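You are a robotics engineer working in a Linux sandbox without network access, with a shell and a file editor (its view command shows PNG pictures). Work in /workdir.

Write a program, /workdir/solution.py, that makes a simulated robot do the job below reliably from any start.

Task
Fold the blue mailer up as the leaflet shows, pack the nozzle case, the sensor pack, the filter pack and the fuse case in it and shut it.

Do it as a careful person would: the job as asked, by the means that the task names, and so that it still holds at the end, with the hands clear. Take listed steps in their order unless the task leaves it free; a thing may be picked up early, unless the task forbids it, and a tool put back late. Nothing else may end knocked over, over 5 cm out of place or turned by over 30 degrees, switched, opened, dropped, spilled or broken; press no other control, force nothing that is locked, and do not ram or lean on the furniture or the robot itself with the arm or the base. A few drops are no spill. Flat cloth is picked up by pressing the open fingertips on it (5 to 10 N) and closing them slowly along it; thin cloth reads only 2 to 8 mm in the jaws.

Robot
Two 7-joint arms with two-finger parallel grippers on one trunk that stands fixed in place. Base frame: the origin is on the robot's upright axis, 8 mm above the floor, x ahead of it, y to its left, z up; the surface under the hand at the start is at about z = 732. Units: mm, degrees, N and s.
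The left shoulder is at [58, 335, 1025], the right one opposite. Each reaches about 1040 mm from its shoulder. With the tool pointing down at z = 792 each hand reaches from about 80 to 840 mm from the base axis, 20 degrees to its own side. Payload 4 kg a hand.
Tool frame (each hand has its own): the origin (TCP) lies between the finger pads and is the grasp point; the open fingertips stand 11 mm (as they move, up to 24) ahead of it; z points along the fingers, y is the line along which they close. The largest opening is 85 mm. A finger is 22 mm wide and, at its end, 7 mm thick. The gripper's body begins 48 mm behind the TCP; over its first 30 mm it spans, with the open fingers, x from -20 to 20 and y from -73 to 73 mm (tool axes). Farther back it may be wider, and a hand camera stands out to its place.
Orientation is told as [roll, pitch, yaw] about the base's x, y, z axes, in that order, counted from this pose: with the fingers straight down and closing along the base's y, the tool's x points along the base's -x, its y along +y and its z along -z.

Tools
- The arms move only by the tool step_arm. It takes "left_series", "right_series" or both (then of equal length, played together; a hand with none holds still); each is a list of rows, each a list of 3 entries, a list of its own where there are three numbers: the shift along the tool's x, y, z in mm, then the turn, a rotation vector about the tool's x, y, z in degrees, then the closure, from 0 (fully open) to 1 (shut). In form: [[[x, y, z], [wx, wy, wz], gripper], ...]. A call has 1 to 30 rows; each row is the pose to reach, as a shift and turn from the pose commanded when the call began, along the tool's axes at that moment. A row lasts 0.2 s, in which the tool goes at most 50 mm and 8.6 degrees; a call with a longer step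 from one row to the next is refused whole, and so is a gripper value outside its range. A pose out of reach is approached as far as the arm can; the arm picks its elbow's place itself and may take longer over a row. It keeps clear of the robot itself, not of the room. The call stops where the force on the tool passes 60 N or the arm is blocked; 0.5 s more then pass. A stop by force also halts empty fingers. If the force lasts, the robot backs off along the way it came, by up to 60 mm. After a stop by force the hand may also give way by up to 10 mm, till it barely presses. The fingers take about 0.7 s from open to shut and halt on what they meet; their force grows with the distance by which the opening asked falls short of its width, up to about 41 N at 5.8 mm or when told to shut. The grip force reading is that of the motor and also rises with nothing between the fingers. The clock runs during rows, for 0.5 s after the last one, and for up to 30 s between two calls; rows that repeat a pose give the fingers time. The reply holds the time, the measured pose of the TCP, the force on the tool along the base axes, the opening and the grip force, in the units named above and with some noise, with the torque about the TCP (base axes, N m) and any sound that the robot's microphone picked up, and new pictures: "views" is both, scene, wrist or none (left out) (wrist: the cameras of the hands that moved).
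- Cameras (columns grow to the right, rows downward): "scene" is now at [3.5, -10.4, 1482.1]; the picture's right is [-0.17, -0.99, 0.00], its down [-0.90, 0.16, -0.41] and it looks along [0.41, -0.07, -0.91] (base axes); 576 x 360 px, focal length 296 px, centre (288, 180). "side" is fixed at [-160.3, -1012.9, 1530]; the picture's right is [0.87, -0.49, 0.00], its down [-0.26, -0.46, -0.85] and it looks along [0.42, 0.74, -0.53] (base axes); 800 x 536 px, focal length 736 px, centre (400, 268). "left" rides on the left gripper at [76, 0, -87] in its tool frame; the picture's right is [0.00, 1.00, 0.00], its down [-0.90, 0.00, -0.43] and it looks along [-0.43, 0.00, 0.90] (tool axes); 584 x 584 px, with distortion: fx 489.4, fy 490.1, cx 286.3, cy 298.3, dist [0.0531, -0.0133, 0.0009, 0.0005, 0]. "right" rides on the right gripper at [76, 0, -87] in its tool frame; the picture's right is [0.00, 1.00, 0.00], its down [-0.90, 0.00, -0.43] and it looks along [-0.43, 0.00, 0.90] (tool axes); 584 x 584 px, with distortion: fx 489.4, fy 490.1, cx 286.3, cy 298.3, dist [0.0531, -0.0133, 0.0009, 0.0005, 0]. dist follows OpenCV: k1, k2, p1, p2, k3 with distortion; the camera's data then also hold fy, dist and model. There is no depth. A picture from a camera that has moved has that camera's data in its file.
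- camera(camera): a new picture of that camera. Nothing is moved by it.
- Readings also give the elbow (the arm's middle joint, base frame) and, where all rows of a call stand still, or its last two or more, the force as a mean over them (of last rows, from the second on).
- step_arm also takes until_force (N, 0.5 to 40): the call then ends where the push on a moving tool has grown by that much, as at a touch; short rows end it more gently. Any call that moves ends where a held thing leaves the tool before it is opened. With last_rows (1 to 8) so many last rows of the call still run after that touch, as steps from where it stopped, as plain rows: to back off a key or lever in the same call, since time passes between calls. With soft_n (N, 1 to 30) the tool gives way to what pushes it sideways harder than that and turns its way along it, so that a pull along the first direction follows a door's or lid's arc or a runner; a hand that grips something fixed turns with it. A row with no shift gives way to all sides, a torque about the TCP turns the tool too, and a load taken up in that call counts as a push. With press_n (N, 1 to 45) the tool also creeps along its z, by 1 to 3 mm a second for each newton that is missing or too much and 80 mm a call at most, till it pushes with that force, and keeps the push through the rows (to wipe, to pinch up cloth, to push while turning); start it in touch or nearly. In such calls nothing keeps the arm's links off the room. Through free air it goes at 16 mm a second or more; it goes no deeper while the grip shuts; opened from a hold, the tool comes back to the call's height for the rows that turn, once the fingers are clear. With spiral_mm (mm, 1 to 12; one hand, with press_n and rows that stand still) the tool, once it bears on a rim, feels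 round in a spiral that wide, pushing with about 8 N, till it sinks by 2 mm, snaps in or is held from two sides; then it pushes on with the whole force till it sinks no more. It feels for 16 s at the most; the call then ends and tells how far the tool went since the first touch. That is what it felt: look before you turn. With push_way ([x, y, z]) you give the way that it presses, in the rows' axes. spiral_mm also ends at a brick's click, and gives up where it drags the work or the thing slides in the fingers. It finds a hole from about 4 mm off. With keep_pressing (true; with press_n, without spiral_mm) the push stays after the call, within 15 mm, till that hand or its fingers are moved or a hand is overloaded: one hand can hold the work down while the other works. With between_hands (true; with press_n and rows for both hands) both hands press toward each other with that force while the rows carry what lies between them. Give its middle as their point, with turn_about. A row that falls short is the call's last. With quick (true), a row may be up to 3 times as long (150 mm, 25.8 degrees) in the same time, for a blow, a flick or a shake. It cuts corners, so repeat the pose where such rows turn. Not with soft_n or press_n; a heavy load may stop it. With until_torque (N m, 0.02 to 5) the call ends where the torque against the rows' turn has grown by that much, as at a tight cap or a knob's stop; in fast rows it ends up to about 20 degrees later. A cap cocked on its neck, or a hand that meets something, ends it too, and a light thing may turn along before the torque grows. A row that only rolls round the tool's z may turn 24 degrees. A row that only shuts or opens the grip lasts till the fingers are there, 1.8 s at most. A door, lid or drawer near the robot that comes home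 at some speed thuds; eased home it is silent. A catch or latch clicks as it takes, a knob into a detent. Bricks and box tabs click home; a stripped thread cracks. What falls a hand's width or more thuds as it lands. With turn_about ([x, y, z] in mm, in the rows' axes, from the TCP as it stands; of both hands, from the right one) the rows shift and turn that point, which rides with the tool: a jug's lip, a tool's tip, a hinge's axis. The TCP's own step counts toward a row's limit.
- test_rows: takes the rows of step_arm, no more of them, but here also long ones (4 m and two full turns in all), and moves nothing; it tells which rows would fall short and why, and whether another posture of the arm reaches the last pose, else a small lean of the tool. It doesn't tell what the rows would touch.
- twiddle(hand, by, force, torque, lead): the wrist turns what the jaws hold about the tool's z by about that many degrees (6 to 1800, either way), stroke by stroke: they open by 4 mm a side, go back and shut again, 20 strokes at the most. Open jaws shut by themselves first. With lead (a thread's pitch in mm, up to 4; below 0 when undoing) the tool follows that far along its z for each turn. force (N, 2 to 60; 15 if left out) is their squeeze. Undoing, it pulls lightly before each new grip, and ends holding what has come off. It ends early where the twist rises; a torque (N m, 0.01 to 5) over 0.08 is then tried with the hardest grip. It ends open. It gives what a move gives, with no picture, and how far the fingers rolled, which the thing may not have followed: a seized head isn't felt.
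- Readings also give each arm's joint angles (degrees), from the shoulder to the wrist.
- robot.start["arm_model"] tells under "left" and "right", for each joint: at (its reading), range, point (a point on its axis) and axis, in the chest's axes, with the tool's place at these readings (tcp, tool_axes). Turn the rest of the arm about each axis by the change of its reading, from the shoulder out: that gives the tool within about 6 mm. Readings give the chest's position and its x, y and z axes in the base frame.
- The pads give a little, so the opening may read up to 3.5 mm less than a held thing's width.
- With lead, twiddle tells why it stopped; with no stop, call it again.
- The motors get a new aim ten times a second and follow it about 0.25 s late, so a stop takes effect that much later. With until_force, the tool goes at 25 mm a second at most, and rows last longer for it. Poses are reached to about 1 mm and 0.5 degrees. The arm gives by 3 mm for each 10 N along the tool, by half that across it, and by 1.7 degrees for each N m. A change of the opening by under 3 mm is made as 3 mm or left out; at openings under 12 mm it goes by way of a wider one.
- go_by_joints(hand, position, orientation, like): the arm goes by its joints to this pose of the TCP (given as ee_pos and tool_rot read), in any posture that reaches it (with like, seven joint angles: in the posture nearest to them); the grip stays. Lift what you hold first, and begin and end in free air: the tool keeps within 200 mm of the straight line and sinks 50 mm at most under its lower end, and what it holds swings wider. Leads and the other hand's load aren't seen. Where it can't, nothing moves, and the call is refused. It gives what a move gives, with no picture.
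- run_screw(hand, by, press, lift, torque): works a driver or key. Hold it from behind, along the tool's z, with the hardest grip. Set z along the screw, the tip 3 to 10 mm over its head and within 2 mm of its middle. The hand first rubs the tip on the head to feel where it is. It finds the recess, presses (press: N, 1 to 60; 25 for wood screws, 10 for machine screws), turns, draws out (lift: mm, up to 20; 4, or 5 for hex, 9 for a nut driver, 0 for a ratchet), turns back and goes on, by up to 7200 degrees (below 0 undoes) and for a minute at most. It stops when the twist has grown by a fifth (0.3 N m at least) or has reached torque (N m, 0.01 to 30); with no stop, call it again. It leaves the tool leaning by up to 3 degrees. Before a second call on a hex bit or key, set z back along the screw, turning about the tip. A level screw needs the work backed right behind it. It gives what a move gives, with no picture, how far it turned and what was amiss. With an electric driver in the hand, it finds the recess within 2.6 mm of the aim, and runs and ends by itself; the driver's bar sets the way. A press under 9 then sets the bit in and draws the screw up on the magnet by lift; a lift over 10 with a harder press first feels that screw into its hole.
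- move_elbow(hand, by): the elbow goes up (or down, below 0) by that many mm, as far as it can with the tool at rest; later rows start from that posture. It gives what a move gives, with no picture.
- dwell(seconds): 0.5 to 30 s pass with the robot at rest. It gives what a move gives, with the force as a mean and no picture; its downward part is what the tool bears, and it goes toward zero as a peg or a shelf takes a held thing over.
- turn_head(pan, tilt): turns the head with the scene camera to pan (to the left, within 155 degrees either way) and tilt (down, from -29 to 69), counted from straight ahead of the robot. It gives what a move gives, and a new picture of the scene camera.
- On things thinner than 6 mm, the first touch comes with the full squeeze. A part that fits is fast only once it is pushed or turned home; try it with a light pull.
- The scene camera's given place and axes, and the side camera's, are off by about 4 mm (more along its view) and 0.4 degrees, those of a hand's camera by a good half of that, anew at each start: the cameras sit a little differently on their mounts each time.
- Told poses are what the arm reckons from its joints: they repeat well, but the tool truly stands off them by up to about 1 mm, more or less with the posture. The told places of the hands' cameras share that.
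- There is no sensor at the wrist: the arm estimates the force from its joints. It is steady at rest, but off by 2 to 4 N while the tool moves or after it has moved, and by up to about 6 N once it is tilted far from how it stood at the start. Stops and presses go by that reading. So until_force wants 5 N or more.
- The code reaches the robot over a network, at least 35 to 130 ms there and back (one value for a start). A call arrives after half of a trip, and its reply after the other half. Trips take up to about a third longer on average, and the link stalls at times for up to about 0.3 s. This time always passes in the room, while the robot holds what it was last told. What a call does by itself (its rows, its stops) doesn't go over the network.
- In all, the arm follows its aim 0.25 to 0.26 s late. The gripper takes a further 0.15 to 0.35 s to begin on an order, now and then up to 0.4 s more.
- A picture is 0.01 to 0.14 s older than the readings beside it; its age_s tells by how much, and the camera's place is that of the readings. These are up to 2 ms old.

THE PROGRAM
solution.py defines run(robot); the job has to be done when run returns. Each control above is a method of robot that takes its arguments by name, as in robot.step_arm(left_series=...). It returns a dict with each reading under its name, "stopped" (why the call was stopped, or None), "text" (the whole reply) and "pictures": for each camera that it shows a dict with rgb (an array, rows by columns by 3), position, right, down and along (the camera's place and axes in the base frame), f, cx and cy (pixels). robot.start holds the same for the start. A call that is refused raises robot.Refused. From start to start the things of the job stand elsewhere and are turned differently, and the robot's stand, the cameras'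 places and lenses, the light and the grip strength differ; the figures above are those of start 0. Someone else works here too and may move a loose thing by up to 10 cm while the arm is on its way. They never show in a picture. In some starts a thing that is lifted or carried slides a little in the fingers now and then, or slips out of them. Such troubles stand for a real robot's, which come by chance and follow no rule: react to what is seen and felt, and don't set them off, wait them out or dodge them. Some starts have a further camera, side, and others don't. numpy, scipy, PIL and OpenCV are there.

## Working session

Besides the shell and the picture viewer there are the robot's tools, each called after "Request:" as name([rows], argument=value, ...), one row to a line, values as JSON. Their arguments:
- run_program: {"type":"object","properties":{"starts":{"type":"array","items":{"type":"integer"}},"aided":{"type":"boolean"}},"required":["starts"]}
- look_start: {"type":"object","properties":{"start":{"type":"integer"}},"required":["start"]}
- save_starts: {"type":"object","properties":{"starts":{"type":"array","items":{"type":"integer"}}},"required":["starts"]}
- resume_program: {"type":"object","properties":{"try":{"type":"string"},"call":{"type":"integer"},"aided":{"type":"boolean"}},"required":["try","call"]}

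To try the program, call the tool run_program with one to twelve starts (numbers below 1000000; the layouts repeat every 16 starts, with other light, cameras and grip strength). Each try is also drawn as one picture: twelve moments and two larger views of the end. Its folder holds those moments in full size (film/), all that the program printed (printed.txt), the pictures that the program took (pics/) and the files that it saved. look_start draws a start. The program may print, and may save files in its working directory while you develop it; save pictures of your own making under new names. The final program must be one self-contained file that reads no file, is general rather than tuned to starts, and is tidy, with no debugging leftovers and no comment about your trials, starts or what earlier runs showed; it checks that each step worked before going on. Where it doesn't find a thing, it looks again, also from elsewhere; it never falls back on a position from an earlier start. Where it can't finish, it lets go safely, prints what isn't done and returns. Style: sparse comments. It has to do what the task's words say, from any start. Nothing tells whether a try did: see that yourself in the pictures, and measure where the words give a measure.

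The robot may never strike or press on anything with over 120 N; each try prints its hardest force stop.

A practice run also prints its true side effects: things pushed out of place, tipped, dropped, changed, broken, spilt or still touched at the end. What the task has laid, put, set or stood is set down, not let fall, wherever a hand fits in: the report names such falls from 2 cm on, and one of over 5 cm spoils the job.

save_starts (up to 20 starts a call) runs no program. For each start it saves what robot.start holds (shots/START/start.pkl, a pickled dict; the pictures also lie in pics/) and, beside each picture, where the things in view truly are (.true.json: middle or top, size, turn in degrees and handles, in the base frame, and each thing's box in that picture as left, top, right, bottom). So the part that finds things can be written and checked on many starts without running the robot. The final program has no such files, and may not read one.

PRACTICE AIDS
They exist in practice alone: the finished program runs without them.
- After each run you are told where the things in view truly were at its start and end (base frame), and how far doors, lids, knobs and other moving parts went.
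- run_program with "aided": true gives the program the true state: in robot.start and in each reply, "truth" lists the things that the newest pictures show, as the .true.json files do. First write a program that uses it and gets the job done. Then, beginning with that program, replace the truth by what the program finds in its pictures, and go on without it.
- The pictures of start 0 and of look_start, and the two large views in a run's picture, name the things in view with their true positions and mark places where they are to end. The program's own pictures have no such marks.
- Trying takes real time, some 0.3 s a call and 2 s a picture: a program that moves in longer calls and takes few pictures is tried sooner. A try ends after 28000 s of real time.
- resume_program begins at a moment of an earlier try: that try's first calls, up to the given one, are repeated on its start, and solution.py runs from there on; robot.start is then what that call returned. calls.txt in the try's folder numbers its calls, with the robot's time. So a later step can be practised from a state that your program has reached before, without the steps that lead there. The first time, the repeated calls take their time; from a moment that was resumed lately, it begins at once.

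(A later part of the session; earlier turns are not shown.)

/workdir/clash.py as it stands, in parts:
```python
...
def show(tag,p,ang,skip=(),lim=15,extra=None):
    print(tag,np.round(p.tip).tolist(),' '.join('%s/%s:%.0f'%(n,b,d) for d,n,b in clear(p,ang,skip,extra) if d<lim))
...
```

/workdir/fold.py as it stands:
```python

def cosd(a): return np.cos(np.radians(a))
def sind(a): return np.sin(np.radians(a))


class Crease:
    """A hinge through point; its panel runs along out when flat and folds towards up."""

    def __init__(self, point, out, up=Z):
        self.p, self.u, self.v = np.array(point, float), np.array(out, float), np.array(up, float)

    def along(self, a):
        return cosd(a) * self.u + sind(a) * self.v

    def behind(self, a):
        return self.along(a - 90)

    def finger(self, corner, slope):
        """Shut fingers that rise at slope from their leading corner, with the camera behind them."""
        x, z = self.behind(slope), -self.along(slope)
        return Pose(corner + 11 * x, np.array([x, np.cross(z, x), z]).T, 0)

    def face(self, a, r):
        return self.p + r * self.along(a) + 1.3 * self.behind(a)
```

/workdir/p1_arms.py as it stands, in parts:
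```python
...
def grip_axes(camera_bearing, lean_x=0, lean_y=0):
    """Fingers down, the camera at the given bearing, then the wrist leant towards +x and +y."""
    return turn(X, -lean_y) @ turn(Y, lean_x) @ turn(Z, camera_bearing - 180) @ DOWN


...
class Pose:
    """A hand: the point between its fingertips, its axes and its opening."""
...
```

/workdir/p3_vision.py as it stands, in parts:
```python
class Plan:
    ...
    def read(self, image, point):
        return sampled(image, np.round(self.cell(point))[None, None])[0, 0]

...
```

Request:
run_program(starts=[1,4,8], aided=true)

```text
start 1: the program ran to its end; ended at 195 s after 137 calls; force stops 0; side effects: none; picture: runs/054_start1/film.png
truly, at the start (base frame, mm): blue mailer middle [376.0, -106.0, 743.0], turned -56.0 degrees; nozzle case middle [346.0, 289.0, 749.0], turned -134.0 degrees; blue mailer inside top [380.0, -104.0, 744.0], turned -56.0 degrees; sensor pack middle [596.0, 182.0, 750.0], turned -180.0 degrees; filter pack middle [285.0, -460.0, 749.0], turned 57.0 degrees; fuse case middle [288.0, -335.0, 749.0], turned 86.0 degrees; blue mailer right inner wall middle [483.0, -264.0, 743.0], turned to 0.0 degrees (shut 90.0, open 0.0); blue mailer tuck flap middle [582.0, 33.0, 743.0], turned to -0.0 degrees (shut 90.0, open 0.0); blue mailer right wall top middle [465.0, -238.0, 743.0], turned to 0.0 degrees (shut 90.0, open 0.0); blue mailer left lid wing middle [457.0, 78.0, 743.0], turned to 0.0 degrees (shut 90.0, open 0.0); blue mailer lid middle [516.0, -12.0, 743.0], turned to -0.0 degrees (shut 90.0, open 0.0); blue mailer right outer wall middle [447.0, -211.0, 743.0], turned to -0.0 degrees (shut 90.0, open 0.0); blue mailer right front ear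 middle [374.0, -252.0, 743.0], turned to -0.0 degrees (shut 90.0, open 0.0); blue mailer left back ear middle [379.0, 40.0, 743.0], turned to 0.0 degrees (shut 90.0, open 0.0); blue mailer right back ear middle [513.0, -158.0, 743.0], turned to 0.0 degrees (shut 90.0, open 0.0); blue mailer back wall middle [447.0, -58.0, 743.0], turned to -0.0 degrees (shut 90.0, open 0.0)
truly, at the end (base frame, mm): blue mailer middle [417.0, -61.0, 743.0], turned -13.0 degrees; nozzle case middle [346.0, 289.0, 749.0], turned -134.0 degrees; blue mailer inside top [418.0, -57.0, 744.0], turned -13.0 degrees; sensor pack middle [641.0, 278.0, 750.0], turned 180.0 degrees; filter pack middle [285.0, -460.0, 749.0], turned 57.0 degrees; fuse case middle [288.0, -335.0, 749.0], turned 86.0 degrees; blue mailer front wall middle [398.0, -144.0, 743.0], turned to 0.0 degrees (shut 90.0, open 0.0); blue mailer left lid wing middle [351.0, 128.0, 743.0], turned to 0.1 degrees (shut 90.0, open 0.0); blue mailer lid middle [456.0, 103.0, 743.0], turned to 0.0 degrees (shut 90.0, open 0.0); blue mailer tuck flap middle [474.0, 180.0, 743.0], turned to 0.0 degrees (shut 90.0, open 0.0); blue mailer right front ear middle [514.0, -170.0, 743.0], turned to 0.0 degrees (shut 90.0, open 0.0); blue mailer back wall middle [436.0, 22.0, 743.0], turned to -0.0 degrees (shut 90.0, open 0.0); blue mailer left back ear middle [319.0, 48.0, 743.0], turned to 0.0 degrees (shut 90.0, open 0.0); blue mailer left front ear middle [281.0, -115.0, 743.0], turned to 0.0 degrees (shut 90.0, open 0.0); blue mailer right outer wall middle [541.0, -90.0, 743.0], turned to 0.1 degrees (shut 90.0, open 0.0); blue mailer right lid wing middle [561.0, 79.0, 743.0], turned to 0.1 degrees (shut 90.0, open 0.0)
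truly, parts that move: blue mailer right inner wall turns from 90 (shut) to 0 (open) degrees: 0 at the start, 0 to 0 on the way, -0 at the end; blue mailer tuck flap turns from 90 (shut) to 0 (open) degrees: -0 at the start, -0 to -0 on the way, 0 at the end; blue mailer right wall top turns from 90 (shut) to 0 (open) degrees: 0 at the start, 0 to 0 on the way, -0 at the end; blue mailer left lid wing turns from 90 (shut) to 0 (open) degrees: 0 at the start, 0 to 0.1 on the way, 0.1 at the end; blue mailer lid turns from 90 (shut) to 0 (open) degrees: -0 at the start, -0 to -0 on the way, 0 at the end; blue mailer right outer wall turns from 90 (shut) to 0 (open) degrees: -0 at the start, -0 to 0.1 on the way, 0.1 at the end; blue mailer right front ear turns from 90 (shut) to 0 (open) degrees: -0 at the start, -0 to -0 on the way, 0 at the end; blue mailer left back ear turns from 90 (shut) to 0 (open) degrees: 0 at the start, 0 to 0 on the way, 0 at the end
Setback: stopped in row 2 (left hand): the held thing left the tool; the commanded pose is now the measured one
Setback: stopped in row 1 (right hand): the held thing left the tool; the commanded pose is now the measured one
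Setback: stopped in row 2 (left hand): the held thing left the tool; the commanded pose is now the measured one
Setback: stopped in row 5 (left hand): the held thing left the tool; the commanded pose is now the measured one
Setback: stopped in row 4 (right hand): the held thing left the tool; the commanded pose is now the measured one
Setback: stopped in row 1 (left hand): the held thing left the tool; the commanded pose is now the measured one
Setback: stopped in row 6 (right hand): the held thing left the tool; the commanded pose is now the measured one
Setback: stopped in row 3 (left hand): the held thing left the tool; the commanded pose is now the measured one
Setback: stopped in row 5 (left hand): the held thing left the tool; the commanded pose is now the measured one
FAILED the blank is slid into reach
tries 0:1@29 1:2@40 2:9@138

start 4: the program ran to its end; ended at 286 s after 174 calls; force stops 0; side effects: none; picture: runs/054_start4/film.png
truly, at the start (base frame, mm): blue mailer middle [511.0, 222.0, 735.0], turned -174.0 degrees; nozzle case middle [335.0, 392.0, 742.0], turned 86.0 degrees; blue mailer inside top [512.0, 218.0, 737.0], turned -174.0 degrees; sensor pack middle [400.0, 384.0, 742.0], turned -79.0 degrees; filter pack middle [336.0, 89.0, 742.0], turned -86.0 degrees; fuse case middle [372.0, -98.0, 742.0], turned 74.0 degrees; blue mailer right lid wing middle [423.0, 41.0, 735.0], turned to 0.0 degrees (shut 90.0, open 0.0); blue mailer right back ear middle [402.0, 125.0, 735.0], turned to 0.0 degrees (shut 90.0, open 0.0); blue mailer lid middle [530.0, 54.0, 735.0], turned to -0.0 degrees (shut 90.0, open 0.0); blue mailer tuck flap middle [539.0, -25.0, 735.0], turned to -0.0 degrees (shut 90.0, open 0.0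); blue mailer front wall middle [502.0, 306.0, 735.0], turned to 0.0 degrees (shut 90.0, open 0.0); blue mailer back wall middle [521.0, 137.0, 735.0], turned to -0.0 degrees (shut 90.0, open 0.0); blue mailer right wall top middle [353.0, 204.0, 735.0], turned to 0.0 degrees (shut 90.0, open 0.0); blue mailer right inner wall middle [322.0, 201.0, 735.0], turned to 0.0 degrees (shut 90.0, open 0.0); blue mailer right outer wall middle [385.0, 208.0, 735.0], turned to -0.0 degrees (shut 90.0, open 0.0); blue mailer left front ear middle [621.0, 318.0, 735.0], turned to -0.0 degrees (shut 90.0, open 0.0)
truly, at the end (base frame, mm): blue mailer middle [436.0, 0.0, 735.0], turned -90.0 degrees; nozzle case middle [332.0, 463.0, 742.0], turned 86.0 degrees; blue mailer inside top [440.0, 0.0, 737.0], turned -90.0 degrees; sensor pack middle [416.0, 423.0, 742.0], turned -79.0 degrees; filter pack middle [500.0, 432.0, 742.0], turned -86.0 degrees; fuse case middle [325.0, -288.0, 742.0], turned 73.0 degrees; blue mailer right lid wing middle [544.0, -108.0, 833.0], turned to 0.1 degrees (shut 90.0, open 0.0); blue mailer left lid wing middle [545.0, 108.0, 833.0], turned to 0.1 degrees (shut 90.0, open 0.0); blue mailer left front ear middle [375.0, 120.0, 762.0], turned to -0.8 degrees (shut 90.0, open 0.0); blue mailer right front ear middle [375.0, -119.0, 762.0], turned to -0.8 degrees (shut 90.0, open 0.0); blue mailer right back ear middle [502.0, -120.0, 761.0], turned to -4.9 degrees (shut 90.0, open 0.0); blue mailer left back ear middle [502.0, 120.0, 761.0], turned to -4.9 degrees (shut 90.0, open 0.0); blue mailer right wall top middle [435.0, -158.0, 735.0], turned to -0.0 degrees (shut 90.0, open 0.0); blue mailer left wall top middle [436.0, 159.0, 735.0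], turned to 0.0 degrees (shut 90.0, open 0.0); blue mailer right inner wall middle [435.0, -190.0, 735.0], turned to -0.0 degrees (shut 90.0, open 0.0); blue mailer left inner wall middle [437.0, 191.0, 736.0], turned to 0.0 degrees (shut 90.0, open 0.0)
truly, parts that move: blue mailer right lid wing turns from 90 (shut) to 0 (open) degrees: 0 at the start, 0 to 0.1 on the way, 0.1 at the end; blue mailer right back ear turns from 90 (shut) to 0 (open) degrees: 0 at the start, -18.2 to 0.1 on the way, -4.9 at the end; blue mailer lid turns from 90 (shut) to 0 (open) degrees: -0 at the start, -49.4 to 20.4 on the way, -24.4 at the end; blue mailer tuck flap turns from 90 (shut) to 0 (open) degrees: -0 at the start, -0 to 5.7 on the way, 1.1 at the end; blue mailer front wall turns from 90 (shut) to 0 (open) degrees: 0 at the start, 0 to 139.7 on the way, 81.1 at the end; blue mailer back wall turns from 90 (shut) to 0 (open) degrees: -0 at the start, -0 to 143 on the way, 74.1 at the end; blue mailer right wall top turns from 90 (shut) to 0 (open) degrees: 0 at the start, 0 to 0 on the way, -0 at the end; blue mailer right inner wall turns from 90 (shut) to 0 (open) degrees: 0 at the start, 0 to 0 on the way, -0 at the end
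Setback: stopped in row 4 (left hand): the held thing left the tool; the commanded pose is now the measured one
Setback: stopped in row 2 (left hand): the held thing left the tool; the commanded pose is now the measured one
Setback: stopped in row 9 (right hand): the held thing left the tool; the commanded pose is now the measured one
Setback: stopped in row 2 (left hand): the held thing left the tool; the commanded pose is now the measured one
tries 0:1@31 1:5@72 2:5@120 3:1@142 4:1@165 5:1@174

start 8: the program ran to its end; ended at 348 s after 210 calls; force stops 0; side effects: none; picture: runs/054_start8/film.png
truly, at the start (base frame, mm): blue mailer middle [613.0, -193.0, 745.0], turned 84.0 degrees; nozzle case middle [374.0, 267.0, 751.0], turned -135.0 degrees; blue mailer inside top [609.0, -193.0, 746.0], turned 84.0 degrees; sensor pack middle [479.0, 301.0, 752.0], turned 118.0 degrees; filter pack middle [330.0, -300.0, 751.0], turned -45.0 degrees; fuse case middle [393.0, -434.0, 751.0], turned 176.0 degrees; blue mailer right inner wall middle [634.0, -4.0, 745.0], turned to 0.0 degrees (shut 90.0, open 0.0); blue mailer right wall top middle [630.0, -36.0, 745.0], turned to 0.0 degrees (shut 90.0, open 0.0); blue mailer left lid wing middle [433.0, -282.0, 745.0], turned to 0.0 degrees (shut 90.0, open 0.0); blue mailer right back ear middle [543.0, -65.0, 745.0], turned to 0.0 degrees (shut 90.0, open 0.0); blue mailer right lid wing middle [456.0, -68.0, 745.0], turned to 0.0 degrees (shut 90.0, open 0.0); blue mailer left back ear middle [517.0, -303.0, 745.0], turned to 0.0 degrees (shut 90.0, open 0.0); blue mailer right outer wall middle [627.0, -67.0, 745.0], turned to -0.0 degrees (shut 90.0, open 0.0); blue mailer lid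 middle [445.0, -175.0, 745.0], turned to -0.0 degrees (shut 90.0, open 0.0); blue mailer left inner wall middle [592.0, -382.0, 745.0], turned to 0.0 degrees (shut 90.0, open 0.0); blue mailer left wall top middle [595.0, -351.0, 745.0], turned to 0.0 degrees (shut 90.0, open 0.0)
truly, at the end (base frame, mm): blue mailer middle [436.0, 0.0, 745.0], turned -90.0 degrees; nozzle case middle [380.0, 304.0, 751.0], turned -134.0 degrees; blue mailer inside top [440.0, 0.0, 746.0], turned -90.0 degrees; sensor pack middle [483.0, 323.0, 752.0], turned 118.0 degrees; filter pack middle [466.0, -495.0, 751.0], turned -46.0 degrees; fuse case middle [375.0, -467.0, 751.0], turned 176.0 degrees; blue mailer left lid wing middle [546.0, 108.0, 842.0], turned to 0.1 degrees (shut 90.0, open 0.0); blue mailer right lid wing middle [546.0, -108.0, 842.0], turned to 0.1 degrees (shut 90.0, open 0.0); blue mailer left front ear middle [375.0, 120.0, 772.0], turned to -0.8 degrees (shut 90.0, open 0.0); blue mailer right front ear middle [375.0, -119.0, 772.0], turned to -0.8 degrees (shut 90.0, open 0.0); blue mailer left back ear middle [502.0, 120.0, 770.0], turned to -4.0 degrees (shut 90.0, open 0.0); blue mailer right back ear middle [502.0, -119.0, 770.0], turned to -4.0 degrees (shut 90.0, open 0.0); blue mailer left wall top middle [437.0, 159.0, 745.0], turned to 0.0 degrees (shut 90.0, open 0.0); blue mailer right wall top middle [436.0, -159.0, 745.0], turned to -0.0 degrees (shut 90.0, open 0.0); blue mailer right inner wall middle [436.0, -190.0, 745.0], turned to -0.0 degrees (shut 90.0, open 0.0); blue mailer left inner wall middle [437.0, 191.0, 745.0], turned to -0.0 degrees (shut 90.0, open 0.0)
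truly, parts that move: blue mailer right inner wall turns from 90 (shut) to 0 (open) degrees: 0 at the start, 0 to 0 on the way, -0 at the end; blue mailer right wall top turns from 90 (shut) to 0 (open) degrees: 0 at the start, 0 to 0 on the way, -0 at the end; blue mailer left lid wing turns from 90 (shut) to 0 (open) degrees: 0 at the start, 0 to 0.1 on the way, 0.1 at the end; blue mailer right back ear turns from 90 (shut) to 0 (open) degrees: 0 at the start, -17.9 to 0 on the way, -4 at the end; blue mailer right lid wing turns from 90 (shut) to 0 (open) degrees: 0 at the start, 0 to 0.1 on the way, 0.1 at the end; blue mailer left back ear turns from 90 (shut) to 0 (open) degrees: 0 at the start, -17.9 to 0.1 on the way, -4 at the end; blue mailer right outer wall turns from 90 (shut) to 0 (open) degrees: -0 at the start, -0 to 0.1 on the way, 0.1 at the end; blue mailer lid turns from 90 (shut) to 0 (open) degrees: -0 at the start, -49.9 to 21 on the way, -24.7 at the end
Setback: stopped in row 2 (left hand): the held thing left the tool; the commanded pose is now the measured one
Setback: stopped in row 2 (left hand): the held thing left the tool; the commanded pose is now the measured one
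Setback: stopped in row 5 (left hand): the held thing left the tool; the commanded pose is now the measured one
Setback: stopped in row 2 (left hand): the held thing left the tool; the commanded pose is now the measured one
Setback: stopped in row 2 (right hand): the held thing left the tool; the commanded pose is now the measured one
Setback: stopped in row 2 (right hand): the held thing left the tool; the commanded pose is now the measured one
Setback: stopped in row 2 (right hand): the held thing left the tool; the commanded pose is now the measured one
tries 0:1@29 1:5@70 2:8@156 3:1@177 4:1@201 5:1@210
```

```bash
cd /workdir; cut -c1-210 runs/054_start8/log.txt | awk '/CHECKPOINT 1/{p=1} NR<32{print} /CHECKPOINT 2/{q=14} q>0{print;q--} /CHECKPOINT 3/{r=1} r{print}'
```

```text
home -44,14,-27,104,7,64,15 -45,14,-28,103,8,65,14
5 t22 calibrate:633<survey:624 |l 180.6,221.2,230.2 w85.0 F0,-2,0 |r -56.4,192.7,231.7 w85.0 F-1,-0,-0 M2,5 y0 
6 t22 wait |l 181.5,221.4,230.1 w85.0 F1,-2,0 |r -56.6,192.7,231.5 w85.0 F-1,-0,0 M2,5 y0 
9 t28 calibrate:633<survey:624 |l 199.0,52.5,230.1 w85.0 F0,-1,-1 |r -38.0,23.8,231.5 w85.0 F-0,0,-1 M2,5 y0 
10 t29 wait |l 199.7,52.3,230.6 w85.0 F0,-1,-1 |r -38.2,23.7,231.4 w85.0 F-0,1,-1 M2,5 y0 
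13 t32 calibrate:633<survey:624 |l 212.8,114.3,271.1 w85.0 F1,-0,-1 |r -64.7,81.9,271.0 w85.0 F0,-2,-1 M2,5 y0 
14 t33 wait |l 213.0,114.2,270.6 w85.0 F0,-0,-1 |r -64.8,81.7,270.8 w85.0 F0,-2,-1 M2,5 y0 
17 t36 calibrate:645<survey:624 |l 89.6,66.5,63.6 w60.1 F0,-0,0 M-1,1 y0 
18 t37 feel:581<calibrate:646 |l 90.5,66.7,9.1 w60.1 F1,-1,-0 M-1,1 y0 
19 t38 feel:583<calibrate:646 |l 90.0,66.3,2.1 w60.5 F2,-1,4 M-2,1 y0 
20 t39 calibrate:647<survey:624 |l 89.8,67.3,63.2 w60.1 F1,-1,-1 M-2,1 y0 
21 t40 calibrate:645<survey:624 |r -91.5,43.7,64.0 w60.8 F-0,1,0 M-2,1 y0 
22 t41 feel:581<calibrate:646 |r -91.2,44.0,9.7 w60.8 F1,-2,-0 M-2,1 y0 
23 t42 feel:583<calibrate:646 |r -91.0,43.8,2.1 w60.8 F1,1,3 M-2,1 y0 
24 t43 calibrate:647<survey:624 |r -91.5,45.0,65.0 w60.8 F-0,0,-0 M-2,1 y0 
25 t45 stand_by:562<stand_by:942 |l 162.4,30.1,230.4 w85.0 F1,-0,-1 |r -155.1,-6.7,231.7 w85.0 F0,0,-1 M-2,1 y0 
  joints 27,48,-7,45,-2,83,-111 -8,35,-3,69,-7,76,-73
  LOOK 28 614.4,-191.7,743.6 83.9 err -2.4,1.1,0.0 0.1 mis 0.006,0.010,0.002  0.3s
== CHECKPOINT 1 call 29: room is made for folding
30 t50 pick:767<set_aside:734 |r -264.3,193.8,105.8 w85.0 F-0,0,-1 M-2,1 y0 
  SIGHT 31 fuse case 394,-434 0.7,-0.3
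32 t51 pick:767<set_aside:734 |r -264.2,193.5,41.2 w85.0 F0,0,1 M-2,1 y0 
  SIGHT 33 fuse case 393,-434 0.2,-0.4
34 t53 pick:776<set_aside:734 |r -264.3,194.0,5.7 w58.3 F1,0,-0 M-2,1 y0 
35 t54 pick:777<set_aside:734 |r -264.1,193.1,6.8 w41.9 F-1,-0,-2 M-2,1 y0 
36 t55 set_aside:736<make_room:729 |r -299.5,207.6,6.8 w41.9 F-0,1,-1 M-2,1 y0 
37 t58 set_aside:737<make_room:729 |r -299.8,207.3,116.8 w85.0 F0,0,-1 M-2,1 y0 
  SIGHT 38 fuse case 376,-468 1.1,-0.6
39 t61 stand_by:562<stand_by:942 |l 164.0,27.5,229.3 w85.0 F1,-1,0 |r -154.5,-6.5,231.6 w85.0 F-0,1,-1 M-2,1 y0 
  joints 27,48,-7,44,-2,83,-112 -9,35,-4,69,-6,77,-73
40 t65 pick:767<set_aside:734 |l 479.2,185.5,105.0 w85.0 F0,-1,-1 M-2,1 y0 
== CHECKPOINT 2 call 70: the blank is slid into reach
71 t124 slide_blank:684<counted:978 |l 91.3,64.9,43.1 w60.1 F-0,-1,-1 |r -90.9,44.6,44.7 w60.5 F-1,-1,1 M-2,1 y0 
72 t126 press:591<slide_blank:685 |l 90.4,64.6,7.9 w60.1 F0,-1,-1 |r -91.2,44.7,9.2 w60.5 F0,-1,0 M-2,1 y0 
73 t127 press:595<slide_blank:685 |l 90.4,63.9,2.7 w60.5 F1,1,4 |r -90.8,43.8,3.0 w61.1 F1,3,6 M-2,1 y0 
74 t128 press:595<slide_blank:685 |l 90.4,63.7,2.5 w61.1 F2,2,10 |r -91.0,43.9,2.7 w60.5 F1,3,11 M-2,1 y0 
75 t129 press:595<slide_blank:685 |l 90.3,63.7,2.5 w61.1 F2,2,11 |r -90.9,43.8,2.7 w60.8 F1,4,14 M-2,1 y0 
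76 t134 slide_blank:686<counted:978 |l 80.1,165.6,2.4 w61.7 F3,-5,12 |r -103.4,145.6,2.2 w61.7 F-1,-6,13 M-12,83 y-1 
    >> 77 stopped in row 2 (left hand): the held thing left the tool; the commanded pose is now the measured one
77 t135 slide_blank:687<counted:978 |l 78.6,173.2,32.6 w60.1 F-0,0,-0 |r -102.5,153.5,33.3 w59.5 F-0,-1,-1 M-12,86 y-1 
!! Setback: stopped in row 2 (left hand): the held thing left the tool; the commanded pose is now the measured one
78 t138 withdraw:574 |r -103.1,153.2,123.7 w59.5 F-0,-1,1 M-12,86 y-1 
79 t141 withdraw:574 |l 79.0,173.1,121.2 w60.1 F0,-1,-1 M-12,86 y-1 
80 t143 stand_by:562<stand_by:942 |l 164.4,28.2,228.9 w85.0 F0,-0,-1 |r -154.5,-6.5,230.5 w84.9 F0,1,-0 M-12,86 y-1 
  joints 28,48,-4,45,-4,83,-110 -7,35,-0,69,-8,77,-72
== CHECKPOINT 3 call 156: the front wall is raised
157 t252 hold:603<raise_front:816 |l -35.8,24.8,87.2 w85.0 F1,0,1 M-1,-2 y-0 
158 t254 press:591<hold:604 |l -36.0,24.8,11.9 w85.0 F2,0,1 M-1,-2 y-0 
159 t255 press:595<hold:604 |l -35.6,24.5,6.4 w85.0 F-3,4,24 M-1,-2 y-0 
160 t255 press:595<hold:604 |l -35.5,24.5,6.2 w85.0 F-6,7,36 M-1,-2 y-0 
  LOOK 163 467.5,-54.2,743.6 5.3 err -1.7,-2.6,0.0 -0.3 mis 0.001,0.000,0.005  0.2s
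164 t257 pry:790<raise_front:818 |r -35.5,-131.5,70.1 w0.0 F-1,-1,0 M-2,-3 y-0 
165 t258 feel:581<pry:791 |r -35.4,-131.4,6.3 w0.0 F1,-1,-0 M-2,-3 y-0 
166 t259 feel:583<pry:791 |r -36.1,-131.0,-0.2 w0.0 F-3,-1,10 M-2,-3 y-0 
167 t264 pry:794<raise_front:818 |r -34.9,-117.0,31.0 w0.0 F-1,-24,8 M-2,-2 y-0 front=33
168 t266 pry:795<raise_front:818 |r -34.7,-134.2,4.2 w0.0 F1,-1,1 M-2,-2 y-0 front=13
169 t272 raise_front:821<counted:978 |r -33.9,-35.7,28.7 w0.0 F-1,-8,4 M-1,-2 y-0 front=138 Lfe=-6 Rfe=-6
170 t278 wait |l -35.6,24.1,6.2 w85.0 F-4,7,35 |r -33.9,-35.2,28.2 w0.0 F-1,-7,4 M-1,-2 y-0 front=139 Lfe=-10 Rfe=-10
171 t280 raise_front:823<counted:978 |r -34.5,-117.4,107.0 w0.0 F0,-0,-0 M-1,-2 y-0 front=81 Lfe=-1
172 t282 raise_front:824<counted:978 |l -35.8,24.2,80.2 w85.0 F1,-0,1 M-1,-2 y-0 front=81 Lfe=-1
173 t284 stand_by:562<stand_by:942 |l 9.5,214.7,229.9 w85.0 F1,1,0 |r -19.9,-104.1,229.9 w85.0 F1,0,-2 M-1,-2 y-0 front=81 Lfe=-1 Rfe=-1
  joints 10,19,-10,97,-5,62,-97 25,18,10,97,-12,63,-90
  LOOK 176 467.7,-54.4,743.6 5.5 err -0.9,-1.5,0.0 -0.5 mis 0.002,0.007,0.013 front=83/81 0.3s
== CHECKPOINT 4 call 177: the back wall is raised
178 t288 hold:603<raise_back:842 |r 0.4,-5.5,88.3 w85.0 F-1,2,0 M-1,-2 y-0 front=81 Lfe=-1 Rfe=-1
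179 t289 press:591<hold:604 |r -0.2,-5.3,12.8 w85.0 F-1,-0,-1 M-1,-2 y-0 front=81 Lfe=-1 Rfe=-1
180 t290 press:595<hold:604 |r 0.9,-5.1,6.6 w85.0 F-5,-3,20 M-1,-2 y-0 front=81 Lfe=-1 Rfe=-1
181 t291 press:595<hold:604 |r 0.9,-5.0,6.4 w85.0 F-7,-4,32 M-1,-2 y-0 front=81 Lfe=-1 Rfe=-1
182 t292 press:595<hold:604 |r 0.9,-5.0,6.4 w85.0 F-8,-5,36 M-1,-2 y-0 front=81 Lfe=-1 Rfe=-1
  LOOK 185 467.6,-54.3,743.6 5.4 err -0.7,-1.6,0.0 -0.4 mis 0.003,0.007,0.015 front=84/81 0.2s
186 t294 pry:790<raise_back:845 |l -1.4,291.7,70.1 w0.0 F1,1,0 M-1,-2 y-0 front=81 Lfe=-1 Rfe=-1
187 t296 feel:581<pry:791 |l 0.0,291.1,5.9 w0.0 F1,0,-1 M-1,-2 y-0 front=81 Lfe=-1 Rfe=-1
188 t296 feel:583<pry:791 |l 0.1,291.0,-0.3 w0.0 F-1,2,9 M-1,-2 y-0 front=81 Lfe=-1 Rfe=-1
189 t302 pry:794<raise_back:845 |l 0.5,254.5,102.3 w0.0 F-0,7,2 M-1,-2 y-0 back=12 front=81 Lfe=-1 lid=21 Rfe=-1 flap=6
190 t304 pry:795<raise_back:845 |l -0.5,293.6,2.5 w0.0 F0,1,-0 M-1,-2 y-0 front=81 Lfe=-1 lid=4 Rfe=-1 flap=1
191 t310 raise_back:848<counted:978 |l -0.3,94.7,182.9 w0.0 F2,1,2 M-1,-2 y-0 back=67 front=81 Lfe=-1 lid=19 Rfe=-1 flap=4
192 t312 raise_back:851<counted:978 |l -0.3,78.0,48.0 w0.0 F-1,10,28 M-1,-2 y-0 back=74 front=81 lid=8 flap=1
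193 t316 raise_back:852<counted:978 |l -1.2,30.5,24.1 w0.0 F-4,21,34 M-1,-2 y-0 back=139 front=81 Lbe=-7 lid=-44 Rbe=-7 Rfe=-1
194 t322 wait |l -1.1,29.6,22.9 w0.0 F-3,19,31 |r 1.8,-5.4,6.3 w85.0 F-6,-6,34 M-1,-2 y-0 back=143 front=81 Lbe=-18 lid=-50 Rbe=-18 Rfe=-1
195 t325 raise_back:854<counted:978 |l -0.7,254.3,163.3 w0.0 F1,0,1 M-1,-2 y-0 back=78 front=81 Lbe=-4 Lfe=-1 lid=-24 Rbe=-4 Rfe=-1 flap=1
196 t327 raise_back:856<counted:978 |r 0.1,-5.3,87.7 w85.0 F-0,-1,-1 M-1,-2 y-0 back=78 front=81 Lbe=-4 Lfe=-1 lid=-24 Rbe=-4 Rfe=-1 flap=1
197 t329 stand_by:562<stand_by:942 |l 10.4,214.4,229.5 w84.9 F1,-0,-1 |r -20.2,-104.2,229.7 w85.0 F0,-0,-1 M-1,-2 y-0 back=78 front=81 Lfe=-1 lid=-24 Rbe=-4 Rfe=-1 flap=1
  joints -13,24,-42,96,10,62,-110 26,18,12,97,-12,63,-90
  LOOK 200 469.0,-54.4,743.6 5.3 err -2.1,-1.4,0.0 -0.3 mis 0.001,0.065,0.012 front=83/81 back=79/78 lid=-25/-24 flap=0/1 Lbe=0/-4 Rbe=0/-4 0.4s
== CHECKPOINT 5 call 201: the mailer is turned to face the robot
202 t333 turn_to_face:865<counted:978 |r 0.2,-60.3,98.2 w34.1 F0,-1,-0 M-2,-1 y-0 back=78 front=81 Lfe=-1 lid=-24 Rbe=-4 Rfe=-1 flap=1
203 t337 turn_to_face:866<counted:978 |r -0.1,-59.9,27.6 w2.8 F0,-1,0 M-2,-4 y-0 back=76 front=90 Lbe=-4 Lfe=-1 lid=-24 Rbe=-4 Rfe=-1 flap=1
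204 t341 turn_to_face:867<counted:978 |r -83.5,61.8,28.8 w2.8 F-0,-1,1 M-28,57 y-95 TILT1 back=74 front=89 Lbe=-4 Lfe=-1 lid=-25 Rbe=-4 Rfe=-1
205 t344 turn_to_face:869<counted:978 |r 0.4,-59.9,108.4 w34.1 F-0,0,-1 M-0,-4 y0 back=74 front=81 Lfe=-1 lid=-25 Rbe=-4 Rfe=-1
206 t346 stand_by:562<stand_by:942 |l -159.9,-10.1,230.2 w84.9 F-0,1,-0 |r 160.3,-9.8,230.6 w85.0 F1,0,-1 M-0,-4 y0 Lbe=-4 Lfe=-1 Rbe=-4 Rfe=-1
  joints -14,20,-43,101,7,61,-110 40,16,28,102,-17,63,-86
  LOOK 209 437.3,2.1,743.6 -89.8 err 2.1,-1.3,0.0 -0.2 mis 0.007,0.023,0.002 front=83/81 back=73/74 lid=-22/-25 flap=0/1 Lbe=0/-4 Rbe=0/-4 0.2s
!! tries 0:1@29 1:5@70 2:8@156 3:1@177 4:1@201 5:1@210
```

```bash
cd /workdir
cat > t.py <<'E'
exec(open('clash.py').read()); exec(open('e10.py').read().split('class Job4')[0])
box={'front':90,'back':90}
for s in ('left','right'):
    box.update({s+' outer':90,s+' top':82,s+' inner':98,s+' front ear':90,s+' back ear':90,s+' wing':88})
for lid in (-24,-30):
  for n,(x,y,w) in dict(noz=(-44,4,41),sen=(48,4,33),spread=(4,4,64),fil=(4,27,61),fil2=(4,15,61),fus=(4,-16,59),lane=(-90,-15,36)).items():
    for z in (9,40,80):
        if n=='lane' and z<80: continue
        show('%d %s'%(lid,n),Pose([x,y,z],grip_axes(-90),w),dict(box,lid=lid,flap=52),skip=('table','base','left back ear','left front ear','right back ear','right front ear','left outer','right outer'),lim=12)
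E
python3 t.py
```

```text
-24 noz [-44.0, 4.0, 9.0] left inner/el+:-4 left top/el+:-4 left wing/body:6
-24 noz [-44.0, 4.0, 40.0] left wing/body:7
-24 noz [-44.0, 4.0, 80.0] 
-24 sen [48.0, 4.0, 9.0] right inner/el-:-4 right top/el-:-4 right wing/body:2
-24 sen [48.0, 4.0, 40.0] right wing/body:3
-24 sen [48.0, 4.0, 80.0] 
-24 spread [4.0, 4.0, 9.0] 
-24 spread [4.0, 4.0, 40.0] 
-24 spread [4.0, 4.0, 80.0] 
-24 fil [4.0, 27.0, 9.0] lid/box:-4
-24 fil [4.0, 27.0, 40.0] flap/box:5 lid/box:6
-24 fil [4.0, 27.0, 80.0] flap/box:-8
-24 fil2 [4.0, 15.0, 9.0] lid/box:5
-24 fil2 [4.0, 15.0, 40.0] 
-24 fil2 [4.0, 15.0, 80.0] flap/box:4
-24 fus [4.0, -16.0, 9.0] 
-24 fus [4.0, -16.0, 40.0] 
-24 fus [4.0, -16.0, 80.0] 
-24 lane [-90.0, -15.0, 80.0] 
-30 noz [-44.0, 4.0, 9.0] left inner/el+:-4 left top/el+:-4 left wing/body:6
-30 noz [-44.0, 4.0, 40.0] left wing/body:8
-30 noz [-44.0, 4.0, 80.0] 
-30 sen [48.0, 4.0, 9.0] right inner/el-:-4 right top/el-:-4 right wing/body:2
-30 sen [48.0, 4.0, 40.0] right wing/body:6
-30 sen [48.0, 4.0, 80.0] 
-30 spread [4.0, 4.0, 9.0] 
-30 spread [4.0, 4.0, 40.0] 
-30 spread [4.0, 4.0, 80.0] 
-30 fil [4.0, 27.0, 9.0] lid/box:0
-30 fil [4.0, 27.0, 40.0] 
-30 fil [4.0, 27.0, 80.0] flap/box:7
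-30 fil2 [4.0, 15.0, 9.0] lid/box:10
-30 fil2 [4.0, 15.0, 40.0] 
-30 fil2 [4.0, 15.0, 80.0] 
-30 fus [4.0, -16.0, 9.0] 
-30 fus [4.0, -16.0, 40.0] 
-30 fus [4.0, -16.0, 80.0] 
-30 lane [-90.0, -15.0, 80.0] 
```

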